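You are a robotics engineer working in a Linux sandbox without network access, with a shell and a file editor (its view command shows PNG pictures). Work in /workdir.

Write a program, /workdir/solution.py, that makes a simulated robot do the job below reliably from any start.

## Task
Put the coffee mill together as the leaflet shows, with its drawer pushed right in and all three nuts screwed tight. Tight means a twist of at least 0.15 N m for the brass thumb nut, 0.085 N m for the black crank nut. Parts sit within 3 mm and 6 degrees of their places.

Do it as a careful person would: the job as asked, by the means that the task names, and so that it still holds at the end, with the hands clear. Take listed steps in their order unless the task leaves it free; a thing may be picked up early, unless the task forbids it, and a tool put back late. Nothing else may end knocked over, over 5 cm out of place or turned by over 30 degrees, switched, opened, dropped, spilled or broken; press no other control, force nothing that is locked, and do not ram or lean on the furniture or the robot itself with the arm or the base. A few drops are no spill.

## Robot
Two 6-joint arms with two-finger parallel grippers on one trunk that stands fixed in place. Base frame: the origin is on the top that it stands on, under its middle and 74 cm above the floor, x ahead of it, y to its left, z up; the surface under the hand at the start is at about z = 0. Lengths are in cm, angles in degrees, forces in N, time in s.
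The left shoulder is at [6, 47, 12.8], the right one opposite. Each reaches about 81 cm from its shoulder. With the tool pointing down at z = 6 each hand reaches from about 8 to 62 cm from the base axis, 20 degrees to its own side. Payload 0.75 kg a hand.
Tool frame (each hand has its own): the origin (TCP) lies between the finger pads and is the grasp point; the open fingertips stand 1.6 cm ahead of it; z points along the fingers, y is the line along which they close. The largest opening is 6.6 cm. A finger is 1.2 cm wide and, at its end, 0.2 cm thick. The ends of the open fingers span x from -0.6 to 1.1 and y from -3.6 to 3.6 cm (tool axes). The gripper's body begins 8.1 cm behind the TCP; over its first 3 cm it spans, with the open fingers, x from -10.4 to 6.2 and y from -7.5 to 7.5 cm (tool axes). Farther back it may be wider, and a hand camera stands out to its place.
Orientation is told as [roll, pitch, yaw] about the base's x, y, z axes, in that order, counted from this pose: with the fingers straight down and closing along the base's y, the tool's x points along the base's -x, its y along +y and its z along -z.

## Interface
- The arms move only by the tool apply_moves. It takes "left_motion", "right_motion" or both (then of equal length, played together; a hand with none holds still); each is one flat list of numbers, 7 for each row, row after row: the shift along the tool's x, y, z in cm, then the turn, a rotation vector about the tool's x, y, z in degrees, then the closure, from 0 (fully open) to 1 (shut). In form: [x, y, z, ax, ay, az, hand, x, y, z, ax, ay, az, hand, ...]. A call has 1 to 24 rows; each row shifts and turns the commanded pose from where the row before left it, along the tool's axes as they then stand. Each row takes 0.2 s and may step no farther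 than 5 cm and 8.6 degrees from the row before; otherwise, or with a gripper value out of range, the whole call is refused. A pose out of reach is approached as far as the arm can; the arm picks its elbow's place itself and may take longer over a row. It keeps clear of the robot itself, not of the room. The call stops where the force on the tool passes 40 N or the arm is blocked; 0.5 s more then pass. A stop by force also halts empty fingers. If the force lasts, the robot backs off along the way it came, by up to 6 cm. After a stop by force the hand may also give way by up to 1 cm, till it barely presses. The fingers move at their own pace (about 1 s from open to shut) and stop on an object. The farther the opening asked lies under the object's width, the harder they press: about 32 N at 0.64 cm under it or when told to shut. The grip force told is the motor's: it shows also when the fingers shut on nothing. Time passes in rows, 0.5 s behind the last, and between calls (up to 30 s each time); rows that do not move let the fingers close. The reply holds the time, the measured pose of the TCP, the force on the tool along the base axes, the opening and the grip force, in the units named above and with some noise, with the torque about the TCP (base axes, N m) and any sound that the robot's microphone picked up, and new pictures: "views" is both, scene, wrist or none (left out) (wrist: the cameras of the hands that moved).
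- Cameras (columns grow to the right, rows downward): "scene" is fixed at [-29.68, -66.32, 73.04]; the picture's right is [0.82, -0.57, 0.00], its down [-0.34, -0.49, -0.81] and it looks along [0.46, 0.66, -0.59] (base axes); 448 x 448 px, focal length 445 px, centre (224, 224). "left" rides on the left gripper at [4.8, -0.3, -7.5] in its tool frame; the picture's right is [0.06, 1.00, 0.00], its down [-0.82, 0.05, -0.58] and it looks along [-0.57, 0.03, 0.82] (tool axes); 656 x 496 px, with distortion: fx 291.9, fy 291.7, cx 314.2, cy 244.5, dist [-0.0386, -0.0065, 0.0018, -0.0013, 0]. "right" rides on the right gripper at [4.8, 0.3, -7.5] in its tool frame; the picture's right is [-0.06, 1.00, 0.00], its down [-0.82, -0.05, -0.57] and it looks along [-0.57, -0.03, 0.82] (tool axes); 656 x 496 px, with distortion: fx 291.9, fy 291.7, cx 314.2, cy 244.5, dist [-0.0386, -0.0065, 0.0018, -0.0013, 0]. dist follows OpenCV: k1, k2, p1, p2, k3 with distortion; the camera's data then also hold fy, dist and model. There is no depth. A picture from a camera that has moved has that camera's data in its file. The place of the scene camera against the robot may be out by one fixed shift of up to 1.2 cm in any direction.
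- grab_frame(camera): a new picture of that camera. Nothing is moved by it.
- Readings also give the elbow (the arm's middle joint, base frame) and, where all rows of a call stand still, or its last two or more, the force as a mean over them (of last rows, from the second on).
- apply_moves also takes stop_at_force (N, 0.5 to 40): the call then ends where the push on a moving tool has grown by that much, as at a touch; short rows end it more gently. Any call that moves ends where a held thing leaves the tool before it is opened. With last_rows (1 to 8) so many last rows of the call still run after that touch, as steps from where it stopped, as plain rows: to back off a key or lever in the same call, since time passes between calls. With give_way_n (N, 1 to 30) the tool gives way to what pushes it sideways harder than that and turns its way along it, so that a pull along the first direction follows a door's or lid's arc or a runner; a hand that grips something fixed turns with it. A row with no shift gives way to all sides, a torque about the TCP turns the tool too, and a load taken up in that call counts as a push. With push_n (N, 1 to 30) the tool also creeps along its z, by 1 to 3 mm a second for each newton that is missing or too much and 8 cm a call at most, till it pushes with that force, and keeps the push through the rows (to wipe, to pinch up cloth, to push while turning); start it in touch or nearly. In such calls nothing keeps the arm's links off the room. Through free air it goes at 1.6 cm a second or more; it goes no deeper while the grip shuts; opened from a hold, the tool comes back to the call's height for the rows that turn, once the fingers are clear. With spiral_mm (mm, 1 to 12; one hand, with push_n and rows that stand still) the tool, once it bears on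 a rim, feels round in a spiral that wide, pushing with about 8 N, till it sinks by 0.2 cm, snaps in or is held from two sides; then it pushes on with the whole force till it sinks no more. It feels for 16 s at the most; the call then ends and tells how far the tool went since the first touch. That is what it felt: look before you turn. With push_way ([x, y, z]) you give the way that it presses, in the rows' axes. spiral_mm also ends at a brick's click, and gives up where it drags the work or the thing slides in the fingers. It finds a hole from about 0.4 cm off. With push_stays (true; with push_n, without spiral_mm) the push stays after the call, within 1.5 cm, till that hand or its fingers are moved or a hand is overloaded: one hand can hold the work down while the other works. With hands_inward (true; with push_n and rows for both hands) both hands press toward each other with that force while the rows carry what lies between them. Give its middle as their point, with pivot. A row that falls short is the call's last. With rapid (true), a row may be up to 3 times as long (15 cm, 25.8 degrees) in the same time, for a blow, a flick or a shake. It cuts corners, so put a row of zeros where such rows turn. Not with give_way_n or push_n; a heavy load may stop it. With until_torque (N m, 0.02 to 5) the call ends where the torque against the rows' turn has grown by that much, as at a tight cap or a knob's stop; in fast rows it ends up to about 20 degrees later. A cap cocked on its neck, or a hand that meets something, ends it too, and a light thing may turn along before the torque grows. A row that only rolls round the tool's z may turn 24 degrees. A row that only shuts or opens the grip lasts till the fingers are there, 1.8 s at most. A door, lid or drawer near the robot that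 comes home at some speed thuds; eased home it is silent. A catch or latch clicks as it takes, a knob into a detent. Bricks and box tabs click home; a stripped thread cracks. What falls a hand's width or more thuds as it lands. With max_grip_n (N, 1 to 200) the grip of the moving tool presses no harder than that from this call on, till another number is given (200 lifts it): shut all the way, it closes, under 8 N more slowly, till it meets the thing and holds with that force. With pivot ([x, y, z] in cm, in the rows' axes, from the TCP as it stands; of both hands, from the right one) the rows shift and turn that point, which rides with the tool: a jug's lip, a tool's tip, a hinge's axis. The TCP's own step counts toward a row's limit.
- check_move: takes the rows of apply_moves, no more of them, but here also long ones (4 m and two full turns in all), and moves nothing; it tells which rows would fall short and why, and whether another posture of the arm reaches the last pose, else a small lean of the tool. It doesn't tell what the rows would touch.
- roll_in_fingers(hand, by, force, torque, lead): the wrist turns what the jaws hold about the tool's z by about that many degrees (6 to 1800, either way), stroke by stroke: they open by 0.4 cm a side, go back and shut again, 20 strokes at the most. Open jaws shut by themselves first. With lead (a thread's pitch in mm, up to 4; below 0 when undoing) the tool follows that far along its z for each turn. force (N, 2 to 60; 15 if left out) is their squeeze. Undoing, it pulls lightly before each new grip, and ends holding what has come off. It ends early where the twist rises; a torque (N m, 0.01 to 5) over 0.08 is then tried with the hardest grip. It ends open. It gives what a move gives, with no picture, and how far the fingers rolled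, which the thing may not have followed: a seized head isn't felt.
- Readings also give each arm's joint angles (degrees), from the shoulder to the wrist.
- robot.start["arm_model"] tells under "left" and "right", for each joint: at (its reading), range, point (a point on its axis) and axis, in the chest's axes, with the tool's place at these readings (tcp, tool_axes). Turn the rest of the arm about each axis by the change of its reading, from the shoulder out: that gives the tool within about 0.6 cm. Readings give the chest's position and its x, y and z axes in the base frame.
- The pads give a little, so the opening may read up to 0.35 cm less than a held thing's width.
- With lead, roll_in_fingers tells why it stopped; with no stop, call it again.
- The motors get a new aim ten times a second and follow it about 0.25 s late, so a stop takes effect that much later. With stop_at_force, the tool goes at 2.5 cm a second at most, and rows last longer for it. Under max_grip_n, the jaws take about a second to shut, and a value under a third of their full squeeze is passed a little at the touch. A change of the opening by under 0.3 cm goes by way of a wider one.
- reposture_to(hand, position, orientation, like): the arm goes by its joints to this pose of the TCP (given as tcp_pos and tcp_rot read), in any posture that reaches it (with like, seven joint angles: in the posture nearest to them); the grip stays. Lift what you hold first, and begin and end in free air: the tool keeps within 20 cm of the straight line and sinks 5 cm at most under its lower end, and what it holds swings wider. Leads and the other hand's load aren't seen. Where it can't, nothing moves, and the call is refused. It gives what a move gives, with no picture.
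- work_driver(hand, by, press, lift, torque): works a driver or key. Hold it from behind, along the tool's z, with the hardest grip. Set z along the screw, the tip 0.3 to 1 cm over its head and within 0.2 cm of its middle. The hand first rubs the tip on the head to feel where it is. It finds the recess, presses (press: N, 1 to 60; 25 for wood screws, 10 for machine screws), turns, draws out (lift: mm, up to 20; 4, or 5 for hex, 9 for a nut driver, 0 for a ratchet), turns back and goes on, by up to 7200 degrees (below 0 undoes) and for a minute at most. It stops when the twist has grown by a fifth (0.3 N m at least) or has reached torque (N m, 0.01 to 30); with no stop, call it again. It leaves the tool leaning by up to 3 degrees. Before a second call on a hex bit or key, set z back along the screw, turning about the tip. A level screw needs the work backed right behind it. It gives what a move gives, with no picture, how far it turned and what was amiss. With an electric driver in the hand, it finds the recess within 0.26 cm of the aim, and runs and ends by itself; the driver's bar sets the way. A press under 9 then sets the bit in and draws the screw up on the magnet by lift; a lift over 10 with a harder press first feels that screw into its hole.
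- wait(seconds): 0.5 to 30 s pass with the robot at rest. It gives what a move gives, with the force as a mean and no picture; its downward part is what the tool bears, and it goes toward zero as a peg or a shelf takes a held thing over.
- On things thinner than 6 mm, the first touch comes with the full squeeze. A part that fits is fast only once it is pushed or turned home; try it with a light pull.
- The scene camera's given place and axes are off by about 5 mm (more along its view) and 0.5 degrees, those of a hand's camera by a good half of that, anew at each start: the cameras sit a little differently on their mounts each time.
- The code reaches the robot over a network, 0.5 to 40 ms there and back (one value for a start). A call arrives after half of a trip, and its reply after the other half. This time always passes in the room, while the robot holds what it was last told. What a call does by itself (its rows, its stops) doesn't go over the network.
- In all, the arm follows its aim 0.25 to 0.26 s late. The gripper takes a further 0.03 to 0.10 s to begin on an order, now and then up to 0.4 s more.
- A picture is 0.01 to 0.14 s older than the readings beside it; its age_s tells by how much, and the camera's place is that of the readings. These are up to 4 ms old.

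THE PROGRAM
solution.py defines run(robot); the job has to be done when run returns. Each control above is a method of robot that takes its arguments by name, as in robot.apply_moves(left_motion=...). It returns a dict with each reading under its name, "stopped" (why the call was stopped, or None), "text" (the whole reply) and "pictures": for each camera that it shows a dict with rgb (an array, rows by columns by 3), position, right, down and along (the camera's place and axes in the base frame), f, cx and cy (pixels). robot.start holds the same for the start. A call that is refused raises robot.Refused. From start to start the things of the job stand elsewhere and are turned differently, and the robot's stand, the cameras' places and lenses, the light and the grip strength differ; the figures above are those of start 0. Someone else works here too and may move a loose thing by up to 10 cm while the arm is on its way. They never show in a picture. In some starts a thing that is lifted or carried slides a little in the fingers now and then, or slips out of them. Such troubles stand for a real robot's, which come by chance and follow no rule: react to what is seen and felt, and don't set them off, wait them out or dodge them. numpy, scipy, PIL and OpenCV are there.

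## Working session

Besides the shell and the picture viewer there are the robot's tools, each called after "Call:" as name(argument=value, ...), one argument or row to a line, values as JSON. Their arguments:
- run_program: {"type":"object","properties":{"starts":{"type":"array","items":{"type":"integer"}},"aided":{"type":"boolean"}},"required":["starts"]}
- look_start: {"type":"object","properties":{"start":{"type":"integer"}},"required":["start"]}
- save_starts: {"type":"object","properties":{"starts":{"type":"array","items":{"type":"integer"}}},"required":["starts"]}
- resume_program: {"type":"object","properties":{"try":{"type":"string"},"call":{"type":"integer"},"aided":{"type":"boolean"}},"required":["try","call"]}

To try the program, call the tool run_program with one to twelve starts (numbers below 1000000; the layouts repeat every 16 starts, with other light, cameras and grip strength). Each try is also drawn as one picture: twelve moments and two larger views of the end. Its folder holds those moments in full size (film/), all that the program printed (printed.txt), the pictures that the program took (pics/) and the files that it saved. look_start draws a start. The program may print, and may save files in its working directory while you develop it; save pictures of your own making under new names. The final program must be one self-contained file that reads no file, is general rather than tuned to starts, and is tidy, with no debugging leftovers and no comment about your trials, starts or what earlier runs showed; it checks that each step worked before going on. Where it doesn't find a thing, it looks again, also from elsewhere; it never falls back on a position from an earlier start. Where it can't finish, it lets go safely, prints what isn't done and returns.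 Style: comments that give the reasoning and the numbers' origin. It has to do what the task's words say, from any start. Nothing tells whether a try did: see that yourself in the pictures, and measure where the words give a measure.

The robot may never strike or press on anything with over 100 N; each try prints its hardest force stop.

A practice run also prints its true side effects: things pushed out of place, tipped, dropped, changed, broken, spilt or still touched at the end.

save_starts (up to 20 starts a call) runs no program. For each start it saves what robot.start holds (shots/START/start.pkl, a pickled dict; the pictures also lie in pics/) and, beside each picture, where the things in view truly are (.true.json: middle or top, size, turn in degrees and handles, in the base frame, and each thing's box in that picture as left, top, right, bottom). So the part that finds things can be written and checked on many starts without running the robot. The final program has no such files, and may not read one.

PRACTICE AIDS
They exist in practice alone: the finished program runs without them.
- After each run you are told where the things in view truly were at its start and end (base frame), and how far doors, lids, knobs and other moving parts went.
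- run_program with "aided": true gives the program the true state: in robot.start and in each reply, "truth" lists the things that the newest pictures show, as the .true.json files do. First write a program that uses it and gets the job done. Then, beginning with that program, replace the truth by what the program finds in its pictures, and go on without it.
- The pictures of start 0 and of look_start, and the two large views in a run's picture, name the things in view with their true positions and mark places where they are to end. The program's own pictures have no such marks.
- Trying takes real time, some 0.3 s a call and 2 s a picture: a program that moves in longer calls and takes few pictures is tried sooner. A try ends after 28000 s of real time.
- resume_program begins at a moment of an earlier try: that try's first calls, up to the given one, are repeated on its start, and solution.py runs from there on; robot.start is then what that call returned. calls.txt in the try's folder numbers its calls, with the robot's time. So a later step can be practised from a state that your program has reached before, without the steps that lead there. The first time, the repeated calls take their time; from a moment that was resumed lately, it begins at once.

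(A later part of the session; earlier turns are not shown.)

```bash
cd /workdir; sed -n 1,270p src/h_mill.py
```

```text
# --------------------------------------------------------------------------------------- the assembly

OFFERED = 12.3  # from home: the drawer's far end then clears the case's overhanging top by 1 cm
LEDGE = 1.2  # the height at which the drawer runs
ENTERED = 5.3  # from home: the fingers that hold the drawer then are 0.6 cm from that top
DRAWER_LEAN = -15  # shows the hand's camera the opening, and lets the fingers get nearer to it
STROKE = 160  # the wrist rolls 175 degrees either way
PLAY = 13  # how far collar and crank turn either way on the spindle's hexagon

# What helps a part that sticks.  Feeling round suits small parts only: it tips large ones in the fingers.
SMALL = {"spiral_mm": 4}, {"spiral_mm": 6}
KEYED = {"turn": 40}, {"turn": -45}, {"turn": -30}  # a hexagon meets its hole somewhere within 60 degrees


def clear_of_case(tool, width, case):
    return box_distance(hand_boxes(min(width, OPEN)), apply(inv(tool) @ case, CASE.cloud[::3])) > 1.2


class Assembly(Handling):
    """The leaflet's steps."""

    case_home, case_lost = None, False

    def sight(self, arm, but=()):
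        """Looks at the mill.  Returns the picture and the case's pose as this arm has it here."""
        view = arm.look()
        if arm.held:
            self.check_load(arm, view)
        base = inv(view.pose) @ self.case.pose
        parts = {self.case: np.eye(4), **self.mounted}
        load = [(arm.held.shape, inv(arm.mount) @ arm.grasp)] if arm.held else []

        def outline(part):
            others = [(other.shape, base @ pose) for other, pose in parts.items() if other is not part]
            return Outline(view, part.shape, lambda x: base @ about_top(x) @ parts[part], others + load,
                           wood_inside if part is self.case else any_step)

        large = [part for part in (self.case, self.hopper, self.cover) if part in parts and part not in but]

        def fitted(steps, blurs):
            starts = [np.zeros(6)] + [sign * np.eye(6)[k] * step for k, step in steps.items() for sign in (1, -1)]
            return best_fit(lambda: [outline(part) for part in large], starts, [0.5, 0.5, 0.15, 0.4, 0.4, 2], blurs, 0.75)

        # A wide search can take one of the case's parallel edges for the next, so narrow ones come first.
        fit = fitted({0: 0.6, 1: 0.6}, (5, 3, 2, 1, 0.8))
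        if fit.score < 0.7:
            fit = max(fit, fitted({5: 4, 0: 1.3, 1: 1.3}, (9, 6, 4, 2, 1, 0.8)), key=lambda fit: fit.score)
        if fit.score < 0.45:
            self.case_lost = True
            raise Trouble("the mill is not where it was")
        case = self.case.pose @ about_top(fit.x)
        self.case.pose = flat(*apply(case, (0, 0, TOP))[:2], yaw_of(case))
        return view, case

    def inspect(self, view, case, part, sigma, centre=0.0):
        """Fits a mounted part, which may have shifted, and turned about a height on its axis."""
        base, pivot = inv(view.pose) @ case, frame((0, 0, centre))
        others = [(CASE, base)] + [(shape, inv(view.pose) @ pose) for shape, pose in self.on_case(case, but=[part])]

        def placed(x):
            return self.mounted[part] @ pivot @ twist(x) @ inv(pivot)

        fit = Fit([Outline(view, part.shape, lambda x: base @ placed(x), others)], np.zeros(6), sigma, (5, 3, 2, 1, 0.8))
        fit.pose = placed(fit.x)
        return fit

    def line_up(self, arm, seat, height):
        """Brings the held part down to a height over its seat (in the case's axes), by sight.

        Returns the tool's pose for that seat.
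        """
        for attempt in range(4):
            goal = self.sight(arm)[1] @ seat @ inv(arm.grasp)
            off = gap(raised(goal, height + 1.2), arm.tool)
            if norm(off[:2]) > 0.3 or norm(off[3:]) > 1.5 or off[2] > 0.4:
                arm.slide(raised(goal, height + 1.2))
                if norm(off[:2]) > 0.6 or norm(off[3:]) > 3:
                    continue
            arm.glide(goal, height)
            if norm((arm.tool @ arm.grasp - goal @ arm.grasp)[:2, 3]) < 0.08 + 0.03 * attempt:
                break
        return goal

    def push_down(self, arm, goal, depth, tricks):
        """Presses the held part toward a goal, with one trick after the other where it sticks.  Returns the height left."""
        height = (arm.tool - goal)[2, 3]
        for trick in ({}, *tricks):
            sinking = True
            while sinking:
                arm.press(4, height, **trick)
                before, height, trick = height, (arm.tool - goal)[2, 3], {}
                self.check_hold(arm)
                if height < depth:
                    return height
                sinking = height < before - 0.3
        return height

    def insert(self, arm, seat, gate, depth, tricks):
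        """Pushes the held part to within a depth of its seat.  A close fit begins at the height `gate`."""
        for aside in ((0, 0), (0, 0), (0.1, 0), (-0.1, 0), (0, 0.1), (0, -0.1)):  # sight can be a millimetre out
            goal = self.line_up(arm, flat(*aside) @ seat, gate + 0.25)
            arm.slide(raised(goal, gate - 0.2), pace=0.5)  # pressing drifts aside, so the fit is entered first
            height = self.push_down(arm, goal, depth, tricks)
            if height < depth:  # the hand sinks as well where the part tips or slides in the fingers
                off = gap(inv(self.sight(arm)[1]) @ arm.tool @ arm.grasp, seat)
                say("SUNK", height, off, *_true(arm.held.name))
                if off[2] < depth + 0.2 and norm(off[3:5]) < 8:
                    return goal
            elif height < gate - 1.5:  # it is through this fit, and has met another
                gate = height + 0.1
            arm.slide(raised(arm.tool, gate + 1.4 - height), pace=0.3)
        raise Trouble(f"the {arm.held.name} does not go in")

    def bring(self, part, seats, height, **how):
        """Takes a part and carries it to a height over the handiest of its seats.  Returns arm and seat."""
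        choose = self.chooser(part, [self.case.pose @ seat for seat in seats], height)
        arm = next((arm for arm in self.arms if arm.held is part), None) or self.take(part, choose, **how)
        best, cloud = choose(arm, inv(arm.grasp)), self.cloud()
        path = best and arm.route(raised(best[1] @ inv(arm.grasp), height), cloud)
        if not path:
            self.put_down(arm)
            raise Trouble(f"the {part.name} lay wrong in the fingers")
        arm.travel(None, cloud, path)
        return arm, inv(self.case.pose) @ best[1]

    def check_seat(self, arm, part, slack=0.35):
        """Looks whether a part that has been let go sits right, and again from higher up if it seems not to.

        Returns that, and where it is.  The fit puts well seated parts up to 0.15 cm high and 4 degrees aslant.
        """
        arm.grip(OPEN)
        for rise in (0, 2.5):
            if rise:
                arm.slide(raised(arm.tool, rise))
            view, case = self.sight(arm, but=[part])
            fit = self.inspect(view, case, part, [0.05, 0.05, slack * 0.6, 2, 2, 1])
            if fit.score > 0.5 and fit.x[2] < slack and norm(fit.x[3:5]) < 5:
                if part in (self.hopper, self.cover):  # later fits lean on these, so their play must be known
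                    self.mounted[part] = flat(*fit.pose[:2, 3], yaw_of(fit.pose), self.mounted[part][2, 3])
                if self.spindle in self.mounted:
                    self.mounted[self.spindle] = self.inspect(view, case, self.spindle, [0.02, 0.02, 0.03, 2, 2, 3]).pose
                return True, case @ fit.pose
        return False, case @ fit.pose

    def mount(self, part, seat, clear, gate, depth=0.25, tricks=()):
        """Lowers a part onto its seat.  Above the height `clear` it touches nothing."""
        arm, seat = self.bring(part, part.alike(seat), clear + 1.5)
        if clear > gate + 1.2:
            over = seat
            if self.spindle in self.mounted:  # first over the spindle's tip, wherever that leans
                over = frame((*(apply(self.mounted[self.spindle], (0, 0, 11.85)) - seat[:3, 3])[:2], 0)) @ seat
            if not arm.glide(self.line_up(arm, over, clear + 0.3), gate + 1.4, 1.2):
                raise Trouble(f"the {part.name} is caught above its seat")
        for _ in range(3):
            goal = self.insert(arm, seat, gate, depth, tricks)
            if tricks is KEYED:  # to and fro brings the spindle, with its play, to the seat's heading too
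                axis = frame((goal @ arm.grasp)[:3, 3])
                goal = raised(goal, (arm.tool - goal)[2, 3])
                for turn in (2 * PLAY, -PLAY, 0):
                    arm.slide(axis @ flat(0, 0, turn) @ inv(axis) @ goal, pace=0.6)
            self.mounted[part], left_at = seat, arm.tool
            self.let_go(arm, 3.5)
            seated, pose = self.check_seat(arm, part)
            if seated:
                return
            del self.mounted[part]  # it is cocked: draw it out again
            arm.grip(part.grip.width + 1.4)
            arm.glide(left_at, 0, 1)
            if not self.seize(arm, part, pose):
                break
            arm.slide(raised(arm.tool, gate + 0.5), pace=0.3)
        raise Trouble(f"the {part.name} does not sit right")

    # The drawer

    def case_is_at(self, goal, share=1.0):
        off = gap(goal, self.case.pose)
        return norm(off[:2]) < 0.8 * share and abs(off[5]) < 3 * share

    def move_case(self, goal):
        """Draws the case over the table to a pose."""
        if self.case_is_at(goal):
            return
        arm, cloud = self.left, self.cloud(but=[self.case])
        holds = [side @ self.case.hold(yaw) for side in self.case.alike(np.eye(4)) for yaw in self.case.grip.yaws]
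        eases = [[self.ease(arm, pose @ hold, OPEN, cloud) for pose in (self.case.pose, goal)] for hold in holds]
        ranked = sorted((-min(pair), k) for k, pair in enumerate(eases) if None not in pair)
        if not ranked:
            raise Trouble("no hand can move the case")
        hold = holds[ranked[0][1]]
        self.rest(self.other(arm))
        arm.closure = 0.0
        arm.travel(raised(self.case.pose @ hold, 4), self.cloud())
        case = self.sight(arm)[1]
        arm.slide(raised(case @ hold, 3))
        if not arm.glide(case @ hold, 0, 0.6):
            raise Trouble("the fingers don't get into the case's bore")
        arm.grip(0)
        if abs(arm.width - self.case.grip.width) < 0.5:
            for _ in range(4):  # the case turns some 5 degrees in the pinch before it follows
                arm.slide(goal @ inv(self.case.pose) @ arm.tool, pace=0.25)
                self.case.pose = goal
                self.sight(arm)
                if self.case_is_at(goal, 0.4):
                    break
        self.let_go(arm, 4)
        self.sight(arm)
        if not self.case_is_at(goal):
            raise Trouble("the case has not followed the hand")

    def places_for_case(self, turns):
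        """Yields the poses that the case can be drawn to without touching anything, the nearest first."""
        here, others = self.case.pose, self.cloud(but=[self.case])
        least = min(ROOMY, distance_to(others, CASE.bounds[None], here, 1))
        moves = itertools.product(range(-2, 8), range(-6, 7), turns)
        for dx, dy, turn in sorted(moves, key=lambda move: norm(np.divide(move, (4, 4, 25)))):
            case = frame((dx, dy, 0)) @ here @ flat(0, 0, turn)
            if all(distance_to(others, CASE.bounds[None], between(here, case, share), 1) >= least for share in (1, 0.7, 0.4)):
                yield case

    def room_to_take(self, part):
        """The case's nearest pose in which a hand gets at a part well, or else at all; None if there is none."""
        others = self.cloud(but=[self.case, part])
        for needed in (ROOMY + 0.2, TIGHT + 0.2):
            tools = [part.pose @ hold for _, hold in self.grasps(part, others, needed, shifts=part.grip.shifts)]
            for case in self.places_for_case([0]):
                if any(clear_of_case(tool, part.grip.width + 1.6, case) for tool in tools):
                    return case
        return None

    def free_parts(self):
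        """Sets aside what lies so near the mast that no hand would get at it well once the mill has grown."""
        if self.case_home is None:  # a little toward the middle, so that both arms reach all of it
            self.case_home = frame((0, -np.clip(self.case.pose[1, 3], -2, 2), 0)) @ self.case.pose
        mill = [(CASE, self.case_home), (HOPPER, self.case_home @ flat(0, 0, -45, TOP))]
        fixed = self.cloud(but=[self.case, *self.loose], more=mill)
        for arm in self.arms:
            if arm.held:
                self.put_down(arm)
        for part in self.loose:
            if part.grip and part.pose is not None and not any(self.grasps(part, fixed, ROOMY)):
                case = self.room_to_take(part)
                if case is not None:
                    self.move_case(case)
                    self.put_down(self.take(part))

    def drawer_at(self, distance):
        """The drawer's pose in the case's axes when it is a distance from home."""
        return flat(FRONT - distance, 0, 0, LEDGE)

    def can_offer(self, arm, case):
        """Whether an arm can hold the drawer before the opening of a case that stands so."""
        here, self.case.pose = self.case.pose, case
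        offered, cloud = case @ self.drawer_at(OFFERED), self.cloud(but=[self.drawer])
        self.case.pose = here
        tool = offered @ self.drawer.hold(0, DRAWER_LEAN)
        return (distance_to(cloud, DRAWER.bounds[None], raised(offered, 1), 1) > 0.6
                and self.ease(arm, raised(tool, 1.5), OPEN, cloud) is not None and arm.route(raised(tool, 1), cloud))

    def room_for_drawer(self, arm):
        """The case's nearest pose in which the drawer can be offered to it: the mast stands close before its front."""
        others = self.cloud(but=[self.case, self.drawer])
        picking = self.drawer.pose @ self.drawer.hold(0, DRAWER_LEAN)
        for case in self.places_for_case(range(-60, 61, 4)):
            if (distance_to(others, DRAWER.bounds[None], case @ self.drawer_at(OFFERED), 2) >= 1.5
                    and clear_of_case(picking, OPEN, case)
                    and all(self.can_offer(arm, case @ flat(0, 0, error)) for error in (3, -3))):
                return case
        raise Trouble("there is no room to put the drawer in")
```

```bash
cd /workdir; sed -n 270,530p src/h_mill.py
```

```text
    def enter_drawer(self, arm):
        """Rests the held drawer's far end on the ledge before the opening, and slides it half way in."""
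        length = DRAWER.bounds[1, 0]
        dipped = frame((length, 0, -0.25), (0, 3, 0)) @ frame((-length, 0, 0))  # so that the far end finds the floor
        for aside in (0, 0, 0.2, -0.2):
            for _ in range(3):
                case = self.sight(arm)[1]
                back, slope = -case[:3, 0], unit(case[:3, 2] * 0.6 - case[:3, 0])
                ledge = case @ self.drawer_at(length + 0.3) @ frame((0, aside, 0)) @ dipped @ inv(arm.grasp)
                off = gap(frame(1.5 * slope) @ ledge, arm.tool)
                arm.slide(frame(1.5 * slope) @ ledge)
                if norm(off[:3]) < 0.5 and norm(off[3:]) < 1.5:
                    break
            arm.glide(ledge, 0, back=slope)
            # The opening leaves it 0.1 cm a side.  The wiggle swings the far end by 0.3 cm, so that it finds its way in.
            arm.slide(frame(-1.9 * back - 0.1 * UP) @ ledge, pace=1 / 60, wiggle=2.2)
            drawer = inv(self.sight(arm)[1]) @ arm.tool @ arm.grasp
            say("ENTER", drawer[:3, 3], rotvec(drawer), *_true("drawer"), *_true("case"))
            if drawer[0, 3] + length > FRONT + 0.6:  # else it has only pushed the case along
                onward = (ledge - arm.tool)[:3, 3] @ back + FRONT - drawer[0, 3] - ENTERED
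                arm.glide(frame(-onward * back) @ ledge, 0, 0.7, back)  # along the line that has worked
                return
            arm.slide(frame(1.5 * slope) @ ledge, pace=0.4)
        raise Trouble("the drawer does not go in")

    def fit_drawer(self):
        """Turns the case clear of the mast and puts the drawer half way in."""
        if not any(arm.held for arm in self.arms):
            if self.drawer.pose is None:
                self.seek(self.drawer)
            arm = self.nearest_arm(self.drawer.pose)
            if not self.can_offer(arm, self.case.pose):
                self.move_case(self.room_for_drawer(arm))
        arm, _ = self.bring(self.drawer, [self.drawer_at(OFFERED)], 1, leans=[DRAWER_LEAN])
        self.enter_drawer(arm)
        self.mounted[self.drawer] = self.drawer_at(FRONT - (inv(self.sight(arm)[1]) @ arm.tool @ arm.grasp)[0, 3])
        self.let_go(arm, 3.5)

    def push_drawer(self):
        """Eases the drawer home with shut fingers on its knob, till the case itself gives way a little."""
        tip = hand_pose((DRAWER.bounds[0, 0], 0, 2.2), 0, -18) @ frame((0.2, 0, -FINGERTIP))
        arm = self.nearest_arm(self.case.pose @ self.mounted[self.drawer])
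        for pushes in range(4):
            arm.closure = 0.0
            arm.travel(raised(self.case.pose @ self.mounted[self.drawer] @ frame((-1.3, 0, 0)) @ tip, 3.5), self.cloud())
            view, case = self.sight(arm)
            left = FRONT - self.inspect(view, case, self.drawer, [1, 0.05, 0.05, 0.3, 1, 0.5]).pose[0, 3]
            self.mounted[self.drawer] = self.drawer_at(left)
            say("GAP", left, *_true("drawer"), *_true("case"))
            if left < 0.1 + 0.12 * pushes:  # a drawer that is home shows a gap of about 0.15 cm
                return
            goal, back = case @ self.drawer_at(-0.3) @ tip, -case[:3, 0]
            arm.grip(0)
            arm.glide(case @ self.drawer_at(left + 1) @ tip, 0, 1.2)
            arm.glide(goal, 1, 0.8, back)
            arm.glide(goal, 0, 0.3, back)
            self.mounted[self.drawer] = self.drawer_at(max(0, (arm.tool - goal)[:3, 3] @ back - 0.3))
            arm.slide(frame(1.3 * back) @ arm.tool, pace=0.4)
        raise Trouble("the drawer does not go right in")

    # The nuts

    def hold_crank(self):
        """Forks the right hand round the crank's knob, lying nearly level to stay under the other hand's sweep."""
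        arm = self.right
        knob = apply(self.case.pose @ self.mounted[self.crank], (6.24, 0, 2.2))
        heading = bearing(arm.hinges[0], knob)
        fork = hand_pose(knob, heading, -75) @ frame((-0.35, 0, 0.5 - FINGERTIP))
        self.rest(self.left)
        arm.closure = 0.0
        arm.travel(raised(fork, 3), self.cloud(), near=np.array([heading * arm.axes[0, 2], 0, 130, 0, -25, 0]))
        if not arm.glide(fork, 0, 1):
            raise Trouble("the hand does not get at the crank's knob")
        say("FORK", arm.joints, gap(arm.tool, fork), *_true("crank"))
        arm.grip(0, 5)
        width = arm.width
        arm.grip(width + 0.5)
        say("FORKED", width, *_true("crank"), *_true("case"))
        if abs(width - 1.85) > 0.5:
            raise Trouble("the crank's knob is not between the fingers")

    def centre_on(self, arm, nut, height):
        """Puts the open hand, wound back, round a nut at a height over its seat.  Returns its pose for the seat."""
        seat = self.mounted[nut]
        above = raised(self.case.pose @ seat @ nut.hold(0), height + 2.5)
        arm.closure = 1 - (nut.grip.width + 1.2) / OPEN
        if norm((arm.tool - above)[:2, 3]) > 1:
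            arm.travel(hand_pose(above[:3, 3], bearing(arm.hinges[0], above[:2, 3])), self.cloud())
        else:
            arm.slide(hand_pose(above[:3, 3], yaw_of(arm.tool @ frame(turn=FINGERS_DOWN))))
        arm.roll(-STROKE - arm.wound)
        for _ in range(3):
            axis = self.sight(arm)[1] @ seat
            goal = axis @ nut.hold(yaw_of(inv(axis) @ arm.tool @ frame(turn=FINGERS_DOWN)))
            arm.slide(raised(goal, height + 1.8))
            arm.glide(goal, height)
            if norm((arm.tool - goal)[:2, 3]) < 0.1:
                break
        return goal

    def twist_home(self, arm, torque):
        """Turns on with the full grip in small steps, as only a resting wrist reads its torque well.  True if tight."""
        arm.grip(0)
        start, twists = arm.wound, [0.0] * 4  # each reading scatters by 0.02 N m, so four are averaged
        while arm.wound < STROKE + 8 and (arm.wound < start + 25 or np.mean(twists[-4:]) > 0.4 * torque):
            arm.roll(2.5)
            twists.append(-arm.torque @ arm.reading[:3, 2])
            say("  TWIST", arm.wound, twists[-1], *_true(self._nut), *_true("spindle"), *_true("crank"), _txt(arm.reply))
            if np.mean(twists[-4:]) > torque:
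                return True
        return False

    def tighten(self, arm, nut, height, torque):
        """Runs a nut down its thread, whose pitch is 0.1 cm, from a height over its seat, and twists it tight."""
        goal, misses = self.centre_on(arm, nut, height), 0
        for _ in range(18):
            arm.grip(0, 10)  # a light grip slips at the seat, where the wrist overshoots its stop
            off = (arm.tool - goal)[:3, 3]
            misses = misses + 1 if arm.width < nut.grip.width - 0.6 else 0
            if misses > 1:
                del self.mounted[nut]
                raise Trouble(f"the {nut.name} is not on its thread")
            level = max(height - 0.5, -0.2) < off[2] < height + 0.5  # any lower, they would pinch what is under it
            if not level or norm(off[:2]) > 0.5 or abs(arm.width - nut.grip.width) > 0.35:
                say("DRIFT", off, height, arm.width)
                arm.grip(nut.grip.width + 1.2)
                goal = self.centre_on(arm, nut, height)
                continue
            sink = min(0.08, height)
            advance = np.clip(off[2] - height + sink, -0.1, 0.25)  # the aim wanders a little from call to call
            height -= sink
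            stopped = arm.roll(STROKE - arm.wound, advance, until_torque=0.07)
            say("STROKE", (arm.tool - goal)[:3, 3], height, arm.width, arm.wound, arm.torque, arm.force.round(), _txt(arm.reply), *_true(nut.name), *_true("spindle"), *_true("case"))
            if (stopped or -arm.torque @ arm.reading[:3, 2] > 0.1) and self.twist_home(arm, torque):
                return
            arm.grip(nut.grip.width + 0.9)
            arm.roll(-STROKE - arm.wound)
        raise Trouble(f"the {nut.name} does not get tight")

    def screw_on(self, nut, seat, gate, torque):
        """Sets a nut on its stud, whose thread takes it 0.7 cm over its seat, and turns it till it is tight."""
        self._nut = nut.name
        if nut not in self.mounted:
            arm, seat = self.bring(nut, nut.alike(seat), gate + 1.5)
            self.insert(arm, seat, gate, 0.9, SMALL)
            self.mounted[nut] = seat
            self.let_go(arm, 2.5, 1.2)
        if nut is self.crank_nut:  # the spindle would turn along
            self.hold_crank()
            arm = self.left
        else:
            arm = self.nearest_arm(self.case.pose @ seat)
            self.rest(self.other(arm))
        self.tighten(arm, nut, 0.5, torque)
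        if nut is self.crank_nut:
            # The fork has yielded by some 6 degrees, and the spindle is wedged 4 past its play in the crank.
            # Turning the tight nut back and forth sets spindle, collar and crank straight again.
            self.right.grip(self.right.width + 2.5)
            arm.roll(-min(6 + 4 + 2 * PLAY, arm.wound + STROKE + 10))
            arm.roll(PLAY)
            say("SETTLED", *_true("spindle"), *_true("collar"), *_true("crank"), *_true("crank nut"))
        self.let_go(arm, 3.5)
        if not self.check_seat(arm, nut, 1 if nut is self.crank_nut else 0.6)[0]:  # a dome shows its height poorly
            raise Trouble(f"the {nut.name} is not down on its seat")
        if nut is self.crank_nut:
            self.rest(self.left)
            self.let_go(self.right, 3.5)

    def steps(self):
        def seat(z, yaw=-90):
            return flat(0, 0, yaw, z)

        return [("survey", self.survey),
                ("parts within reach", self.free_parts),
                ("drawer", self.fit_drawer),
                ("drawer right in", self.push_drawer),
                ("case back in its place", lambda: self.move_case(self.case_home)),
                ("spindle", lambda: self.mount(self.spindle, seat(6.4), 3.6, 1.1)),
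                ("ring burr", lambda: self.mount(self.burr, seat(8.6), 9.7, 1.4, 0.8)),
                ("hopper", lambda: self.mount(self.hopper, seat(TOP, -45), 8.3, 1.7)),
                ("first thumb nut", lambda: self.screw_on(self.thumb_nuts[0], flat(*STUDS[0], 0, 10.42), 1.3, 0.21)),
                ("second thumb nut", lambda: self.screw_on(self.thumb_nuts[1], flat(*STUDS[1], 0, 10.42), 1.3, 0.21)),
                ("bush", lambda: self.mount(self.bush, seat(13.2), 5.1, 4.1, tricks=SMALL)),
                ("cover", lambda: self.mount(self.cover, seat(14), 4.3, 1.2)),
                ("collar", lambda: self.mount(self.collar, seat(15.25), 3, 2, tricks=KEYED)),
                ("crank", lambda: self.mount(self.crank, seat(16.15), 2.1, 1.1, tricks=KEYED)),
                ("crank nut", lambda: self.screw_on(self.crank_nut, seat(17.08), 1.2, 0.12)),
                ("hands clear", self.withdraw)]

    def withdraw(self):
        """Takes both hands out of the way, with any load; empty fingers first open round what they may be at."""
        for arm in self.arms:
            if not arm.held:
                arm.grip(arm.width + 1.4)
            self.rest(arm)

    def find_case(self):
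        """Looks from above for a case that may have been moved.  It is taken to have turned by under 45 degrees."""
        self.withdraw()
        for arm, yaw in itertools.product(self.arms, (-70, -25)):
            if not arm.held:
                self.rest(self.other(arm))
                view = self.view_from(arm, apply(self.case.pose, (0, 0, TOP)), 27, yaw * arm.side, above=12)
                fit = view and discover_case(view)
                if fit:
                    turn = wrap(yaw_of(fit.pose) - yaw_of(self.case.pose), 90)
                    self.case.pose = flat(*apply(fit.pose, (0, 0, TOP))[:2], yaw_of(self.case.pose) + turn)
                    return

    def recover(self):
        """After trouble: learns whether a load is still held, frees empty hands, and finds the mill if it is lost."""
        for arm in self.arms:
            arm.lead = np.zeros(6)
            if arm.held:
                arm.grip(0)
                try:
                    self.check_hold(arm)
                except Trouble as trouble:
                    print(trouble)
        if not any(arm.held for arm in self.arms):
            self.withdraw()
        if self.case_lost:
            self.find_case()
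            self.case_lost = False

    def give_up(self):
        for arm in self.arms:
            if arm.held:
                self.put_down(arm)
        self.withdraw()

    def persist(self, step):
        """Does a step, with up to five new beginnings.  False if it never works."""
        for attempt in range(6):
            try:
                if attempt:
                    self.recover()
                step()
                return True
            except (Trouble, self.robot.Refused) as trouble:
                print(trouble)
        return False


def run(robot):
    job = Assembly(robot)
    steps = job.steps()
    while steps and job.persist(steps[0][1]):
        del steps[0]
    if steps:
        job.persist(job.give_up)
        print("Not done:", ", ".join(name for name, _ in steps))
    else:
        print("The mill is put together.")
```

```bash
cd /workdir; cat dev/harness.py dev/main.py; cat dev/t41.py; cat dev/t38.py; cat dev/t26.py; cat dev/chk.py
```

```text
# ---- development harness (never part of the final program)
import pickle as _pk, json as _js, os as _os, time as _tm, builtins as _bi, traceback as _tb
np.set_printoptions(precision=2,suppress=True,linewidth=220)
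class Tap:
    def __init__(s,robot,start,n=0):
        s.robot,s.start,s.n,s.Refused=robot,start,n,robot.Refused; s.calls=[]; s.cap=1e9; s.views=[]; s.tag=''; s.truth={}; s.t=0; s.note(robot.start)
    def note(s,o):
        s.last=o; s.t=o.get('t',s.t)
        for t in o.get('truth') or []: s.truth[t['name']]=t
    def __getattr__(s,name):
        f=getattr(s.robot,name)
        def call(**k):
            if s.t>getattr(s,'cap',1e9) or s.n>2600: raise RuntimeError('time cap')
            o=f(**k); s.n+=1; s.note(o); s.calls.append((s.n,name,s.tag,k,{a:b for a,b in o.items() if a not in('pictures',)}))
            if o.get('stopped'): say('STOP',o['stopped'][:150])
            return o
        return call
TAP=None
def say(*a):
    with open('trace.txt','a') as f: _bi.print('[%d %.0f]'%(TAP.n,TAP.t),*[('%.3f'%x if isinstance(x,float) else x) for x in a],file=f)
_look=Arm.look
def _rec(a):
    v=_look(a); p=dict(TAP.last['pictures'][a.name]); p['rgb']=cv2.imencode('.png',p['rgb'])[1]; v.n=TAP.n
    TAP.views.append(dict(n=TAP.n,name=a.name,pic=p,tag=TAP.tag,joints=v.joints,width=a.width,truth=TAP.last.get('truth'),errors=a.errors,mount=a.mount,pose=v.pose,held=a.held and a.held.name,grasp=a.grasp)); return v
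Arm.look=_rec
def _plain(v,things):
    if isinstance(v,Thing): return ('@thing',things.index(v))
    if isinstance(v,dict): return ('@dict',[(_plain(k,things),_plain(x,things)) for k,x in v.items()])
    if isinstance(v,list): return ('@list',[_plain(x,things) for x in v])
    if v is None or isinstance(v,(int,float,str,np.ndarray,np.generic,tuple)): return v
    raise TypeError
def _unplain(v,things):
    if isinstance(v,tuple) and v and isinstance(v[0],str):
        if v[0]=='@thing': return things[v[1]]
        if v[0]=='@dict': return {_unplain(k,things):_unplain(x,things) for k,x in v[1]}
        if v[0]=='@list': return [_unplain(x,things) for x in v[1]]
    return v
def _objects(c): things=[c.case,c.leaflet,*c.loose]; return things,[c,*c.arms,*things]
def checkpoint(c,label):
    things,objs=_objects(c); state=[]
    for o in objs:
        d={}
        for k,v in vars(o).items():
            if k in('reply','level','period','colour','robot','arms') or (o in things and k not in('pose','home')): continue
            try: d[k]=_plain(v,things)
            except (TypeError,ValueError): pass
        state.append(d)
    _pk.dump(dict(start=TAP.start,state=state,n=TAP.n,label=label),open('ck_%d.pkl'%TAP.n,'wb')); say('CHECKPOINT',label)
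def begin(robot,Class):
    """returns the cell, and the checkpoint's label if this is a resumed try"""
    global TAP
    ck=None
    if robot.start.get('t',0)>0 or 'arm_model' not in robot.start: ck=_pk.load(open(open('/workdir/tmp/resume.txt').read().strip(),'rb'))
    TAP=Tap(robot,ck['start'] if ck else robot.start,ck['n'] if ck else 0); c=Class(TAP)
    if ck:
        things,objs=_objects(c)
        for o,d in zip(objs,ck['state']): vars(o).update({k:_unplain(v,things) for k,v in d.items()})
        if 'left_tcp_pos' in robot.start:
            for a in c.arms: a.read(robot.start)
    return c,ck and ck['label']
def finish(): _pk.dump(dict(log=TAP.views,calls=TAP.calls,start=TAP.start,fits=getattr(TAP,'fits',[])),open('log.pkl','wb'))
_fit=Fit.__init__
def _fit2(s,outlines,x,sigma,blurs):
    _fit(s,outlines,x,sigma,blurs)
    if TAP and getattr(outlines[0].view,'n',0) and TAP.tag!='survey':
        TAP.fits.append([(o.view.n,NAMES.get(id(o.shape),'?'),s.score,(o.at+o.across*o.shift(s.x)[:,None]).astype(np.float16),o.hits(s.x),s.x) for o in outlines])
Fit.__init__=_fit2
NAMES={id(v):k for k,v in list(globals().items()) if isinstance(v,Shape)}
def _show(r):
    if isinstance(r,Fit): return 'fit %.2f/%d%s %s'%(r.score,r.count,' w%.2f'%r.worth if hasattr(r,'worth') else '',r.x[:6])
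    if isinstance(r,np.ndarray) and r.shape==(4,4): return '(%.2f %.2f %.2f y%.1f t%.1f)'%(*r[:3,3],yaw_of(r if r[2,2]>0 else r@frame(turn=FINGERS_DOWN)),min(tilt_of(r),180-tilt_of(r)))
    if isinstance(r,(Arm,Thing)): return r.name
    if isinstance(r,(tuple,list)): return ' '.join(_show(x) for x in r[:6])
    if isinstance(r,float): return '%.2f'%r
    return '' if isinstance(r,(View,cKDTree)) else str(r)[:60]
def watch(C,name,extra=None,args=True):
    if not hasattr(C,name): return
    f=getattr(C,name)
    def g(s,*a,**k):
        r=f(s,*a,**k); say(name,_show(a) if args else '','->',_show(r),*(extra(s,r,*a,**k) if extra else ())); return r
    setattr(C,name,g)
def _true(name):
    t=[t for t in TAP.last.get('truth') or TAP.truth.values() if name.split()[-1] in t['name'] and name.split()[0] in t['name'] and (name!='hopper' or 'iron' in t['name']) and (name!='crank' or 'steel' in t['name']) and (name!='spindle' or 'steel' in t['name'])]
    if name=='thumb nut': t=sorted(t,key=lambda x:min(norm(np.array(x['centre'])-a.tool[:3,3]) for a in TAP.cell.arms))[:1]
    return ['TRUE %s y%d t%d z%s'%(x['centre'][:2],x['yaw'],x['tilt'],x['foot_top_z'][0]) for x in t]
watch(Search,'judge',lambda s,r,t,g:() if TAP.tag=='survey' else ()) if 0 else None
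watch(Handling,'spot',lambda s,r,a,t:(_show(t.pose),'%.2f'%TAP.fits[-1][0][2] if TAP.fits else '',*_true(t.name)))
watch(Handling,'reach_for',args=False)
watch(Handling,'seek',lambda s,r,t:(_show(t.pose),*_true(t.name)))
watch(Handling,'check_load',lambda s,r,a,v:('w%.2f'%a.width,'grasp',a.grasp[:3,3],*_true(a.held.name)),args=False)
def _txt(r): return [l.replace('the commanded pose is now the measured one','') for l in r['text'].splitlines() if not l.startswith(('left','right','chest','t:'))]
watch(Arm,'glide',lambda a,r,g,*x,**k:(x[:2],gap(a.tool,g),'F',a.force.round(),*(_true(a.held.name) if a.held else ())),args=False)
watch(Arm,'press',lambda a,r,*x,**k:(k,_show(a.tool),'F',a.force.round(),*(_true(a.held.name) if a.held else ()),_txt(a.reply)),args=False)
watch(Assembly,'sight',lambda s,r,a,**k:('%.2f'%TAP.fits[-1][0][2],*_true('case')),args=False)
watch(Assembly,'line_up',args=False)
watch(Assembly,'inspect',lambda s,r,v,c,p,*x:(p.name,_show(r.pose),*_true(p.name)),args=False)
watch(Assembly,'room_for_drawer',lambda s,r,a:(_show(s.case.pose),))
watch(Assembly,'move_case',lambda s,r,g:(_show(s.case.pose),*_true('case')))
watch(Assembly,'drawer_gap',lambda s,r,a:(*_true('drawer'),*_true('case')))
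watch(Assembly,'put_down')
watch(Assembly,'check_seat')
watch(Assembly,'find_case',lambda s,r:(_show(s.case.pose),*_true('case')))
_run=run
def print(*a,**k):
    if a and isinstance(a[0],Exception): say('TROUBLE',repr(a[0]),_tb.format_exc().splitlines()[-4:-1:2]); _bi.print('TROUBLE',TAP.tag,str(a[0])[:70],end='; ')
    else: _bi.print(*a,**k)
def run(robot):
    global Assembly
    cfg=_js.load(open('/workdir/tmp/dev.json')); Class=Assembly; c,label=begin(robot,Assembly); TAP.fits=[]; TAP.cell=c; t0=_tm.process_time()
    cfg.update(cfg.get(_os.getcwd().split('start')[-1],{})); TAP.cap=cfg.get('cap',1e9)
    steps=c.steps(); names=[n for n,_ in steps]
    steps=[(n,f) for n,f in steps[names.index(label)+1 if label else 0:names.index(cfg.get('until',names[-1]))+1] if not any(n.startswith(s) for s in cfg.get('skip',()))]
    def tagged(name,f):
        def g():
            TAP.tag=name; f(); say('DONE',name,'cpu %.0f'%(_tm.process_time()-t0)); checkpoint(c,name)
        return g
    c.steps=lambda:[(n,tagged(n,f)) for n,f in steps]
    Assembly=lambda robot:c
    try: _run(robot); _bi.print('t %.0f'%TAP.t)
    except Exception as e:
        say(_tb.format_exc()); _bi.print('FAILED',TAP.tag,repr(e)[:150])
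    finally: Assembly=Class; finish()
import sys,re; sys.path.insert(0,'/workdir/dev')
from lg import *
from scipy.optimize import least_squares
Q=[(2.1,q[-1],q[:3]) for q in pickle.load(open('/workdir/tmp/Q2.pkl','rb'))]
for z,yaw,lean,az,t,poses in pickle.load(open('/workdir/runs/023_start10/probe.pkl','rb')):
    m=re.search(r'fall short: row ([\d, ]+) \(row (\d+): (.*?); short by ([\d.]+) cm',t)
    if m and 'body' in m[3] and int(m[2])>4 and float(m[4])<1.2 and z<10: Q.append((6.6,frame(unit([*poses[4][:2,3],0])*float(m[4]))@poses[int(m[2])],(z,yaw,lean,az)))
def mast(x):
    L=[(x[0],x[1],0,0),(x[0],x[1],x[8],0),(x[2],x[3],x[8]+.3,0),(x[2],x[3],10.5,x[6]),(x[4],x[5],14,x[7]),(1.8,1.8,50,-13)]
    L=[loop(1,z)*[a,b,1]+[c,0,0] for a,b,z,c in L]
    return np.concatenate([np.linspace(a,b,n).reshape(-1,3) for a,b,n in zip(L,L[1:],(10,4,14,8,40))])
def res(x):
    P=mast(x); out=[]
    for w,q,_ in Q:
        p=apply(inv(q),P); out.append(box_distance(hand_boxes(w),p[(np.abs(p[:,1])<10)&(p[:,0]<8)&(p[:,0]>-12)]))
    return np.array(out)
x0=np.array([4.7,5.1,2.6,3.3,2.1,2.1,-.7,-1.9,4.2])
print(np.percentile(res(x0),[0,5,25,50,75,95,100]))
f=least_squares(lambda x:np.r_[res(x),(x-x0)*.3],x0,loss='soft_l1',f_scale=.3,diff_step=.02,max_nfev=12); print(f.x); r=res(f.x); print(np.percentile(r,[0,5,25,50,75,95,100]))
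print([(q[2],q[0],round(d,1)) for q,d in zip(Q,r) if d>.35])
"""whole job on the kinematic stand-in, with vision stubbed: t38.py layouts..."""
from t26 import *
S.say=lambda *a:None; S._true=lambda n:(); S._txt=lambda r:''
Assembly.sight=lambda s,a,but=():(None,s.case.pose)
class X: pass
def insp(s,v,case,part,*a):
    f=X(); f.pose=s.mounted[part]; f.score=.9; f.x=np.zeros(6); return f
Assembly.inspect=insp; Handling.spot=lambda s,a,t:0; Handling.check_load=lambda s,a,v:None; Arm.look=lambda a:None
g=Arm.grip; WIDTH=0
def grip(a,w,force=200):
    r=g(a,w,force)
    if w==0: a.width=1.85 if force==5 else WIDTH; a.closure=1-a.width/6.6
    return r
Arm.grip=grip
def press(a,f,d=0,**k): a.slide(raised(a.tool,-d))
Arm.press=press
ro=Arm.roll
def roll(a,angle,adv=0,**k):
    for _ in range(40): ro(a,angle/40,adv/40)
    a.torque=np.array([0,0,.3 if k or angle==2.5 else a.torque[2]]); a.reply={}
Arm.roll=roll
Arm.slack=lambda a:np.zeros(6)
tk=Handling.take
def take(s,t,*a,**k):
    global WIDTH; WIDTH=t.grip.width; arm=tk(s,t,*a,**k); lean=180-tilt_of(arm.tool)
    if lean>3: print('%s:%s%.0f'%(t.name,arm.name[0],lean),end=' ')
    return arm
Handling.take=take
pd=Handling.put_down
def put(s,a):
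    t=a.held; pd(s,a); print('PUT',t.name,t.pose[:2,3].round(),'%.0f'%yaw_of(t.pose),end=' ')
Handling.put_down=put
mv=Assembly.move_case
def move(s,g):
    global WIDTH; WIDTH=4.65; print('case',gap(g,s.case.pose)[[0,1,5]].round(),end=' '); return mv(s,g)
Assembly.move_case=move
for a in sys.argv[1:]:
  n=int(a)
  for y in (2,-3):
    if (n,y) in ((1,-3),(12,-3)) and 0: continue
    Cell_rest=Cell.rest; Cell.rest=lambda s,a:None; c=cell(n,y); Cell.rest=Cell_rest; F=c.robot
    if abs(c.case.pose[1,3]-y)>1: continue
    for arm in c.arms:
        q=arm.joints_for(arm.rest_pose()); T=arm.chain(q)[0]; h=arm.name
        F.o.update({h+'_tcp_pos':T[:3,3],h+'_tcp_rot':fake.Rotation.from_matrix(T[:3,:3]@FINGERS_DOWN).as_euler('xyz',degrees=True),h+'_joint angles':np.insert(q,2,0)}); arm.read(F.o); F.arms[h].read(F.o)
    missing=[t for t in c.loose if t.pose is None]
    Handling.seek=lambda s,t:(_ for _ in ()).throw(Trouble('missing'))
    print('\n',n,y,end=': '); t0=time.time()
    for name,f in c.steps()[1:]:
        t=time.time()
        try: f()
        except Trouble as e: print('!!',name,e,end=' ')
        if time.time()-t>6: print('(%s %.0fs)'%(name,time.time()-t),end=' ')
    print('cpu %.0f'%(time.time()-t0),end='',flush=True)
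"""offline feasibility of drawer, fork and grasps over all layouts"""
from lg import *
import time,traceback
def cell(n,y=None):
    r=fake.Fake(S,n); c=Assembly(r); T=layout(n); c.surveyed=True; nuts=list(c.thumb_nuts)
    key={'spindle block':c.block,'spindle':c.spindle,'drawer':c.drawer,'ring burr':c.burr,'iron hopper':c.hopper,'bush':c.bush,'cover':c.cover,'collar':c.collar,'steel crank':c.crank,'crank nut':c.crank_nut,'leaflet':c.leaflet,'case':c.case}
    for k,p in T:
        t=key.get(k) or (nuts.pop(0) if nuts else None)
        if t: t.pose=p
    if c.block.pose is None and c.spindle.pose is not None: c.block.pose=raised(c.spindle.pose,-.7)
    if c.case.pose is None:
        if y is None: return None
        c.case.pose=flat(18.5,y)
    for a in c.arms: c.rest(a)
    return c
if __name__=='__main__':
  for n in map(int,sys.argv[1:]):
    c=cell(n)
    for c in [c] if c else [cell(n,2),cell(n,-3)]:
        t0=time.time()
        try: g=c.room_for_drawer(c.left)
        except Exception as e: print(n,'FAIL',c.case.pose[1,3],traceback.format_exc()[-100:],[t.name for t in c.loose if t.pose is None]); continue
        here=c.case.pose; c.case.pose=g; G=next(c.grasps(c.drawer,[g@c.drawer_at(OFFERED)],[DRAWER_LEAN]),(c.case,np.eye(4)))
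        print(n,'case',here[:2,3],'move',gap(g,here)[[0,1,5]],'drawer',c.drawer.pose[:2,3],'%.0f'%yaw_of(c.drawer.pose),G[0].name,'lean %.0f'%(180-tilt_of(G[1])),'%.1fs'%(time.time()-t0))
import sys,pickle,numpy as np
np.set_printoptions(precision=2,suppress=True,linewidth=200)
run=sys.argv[1].replace('s','_start'); D=pickle.load(open(f'/workdir/runs/{run}/log.pkl','rb'))
for n,name,tag,k,o in D['calls']:
    if any(int(a.split('-')[0])<=n<=int(a.split('-')[-1]) for a in sys.argv[2:]):
        h='left' if 'left_motion' in k else 'right'
        t=[l for l in o['text'].splitlines() if 'short' in l or 'reach' in l or 'body' in l]
        R=np.reshape(k.get(h+'_motion',np.zeros(7)),(-1,7))
        if 'every row' not in o['text']: print(n,name[:5],h,np.array(o.get(h+'_tcp_pos',[])),'cl %.2f'%R[0,6],R[:,:3].sum(0),' | '.join(t)[:420])
```

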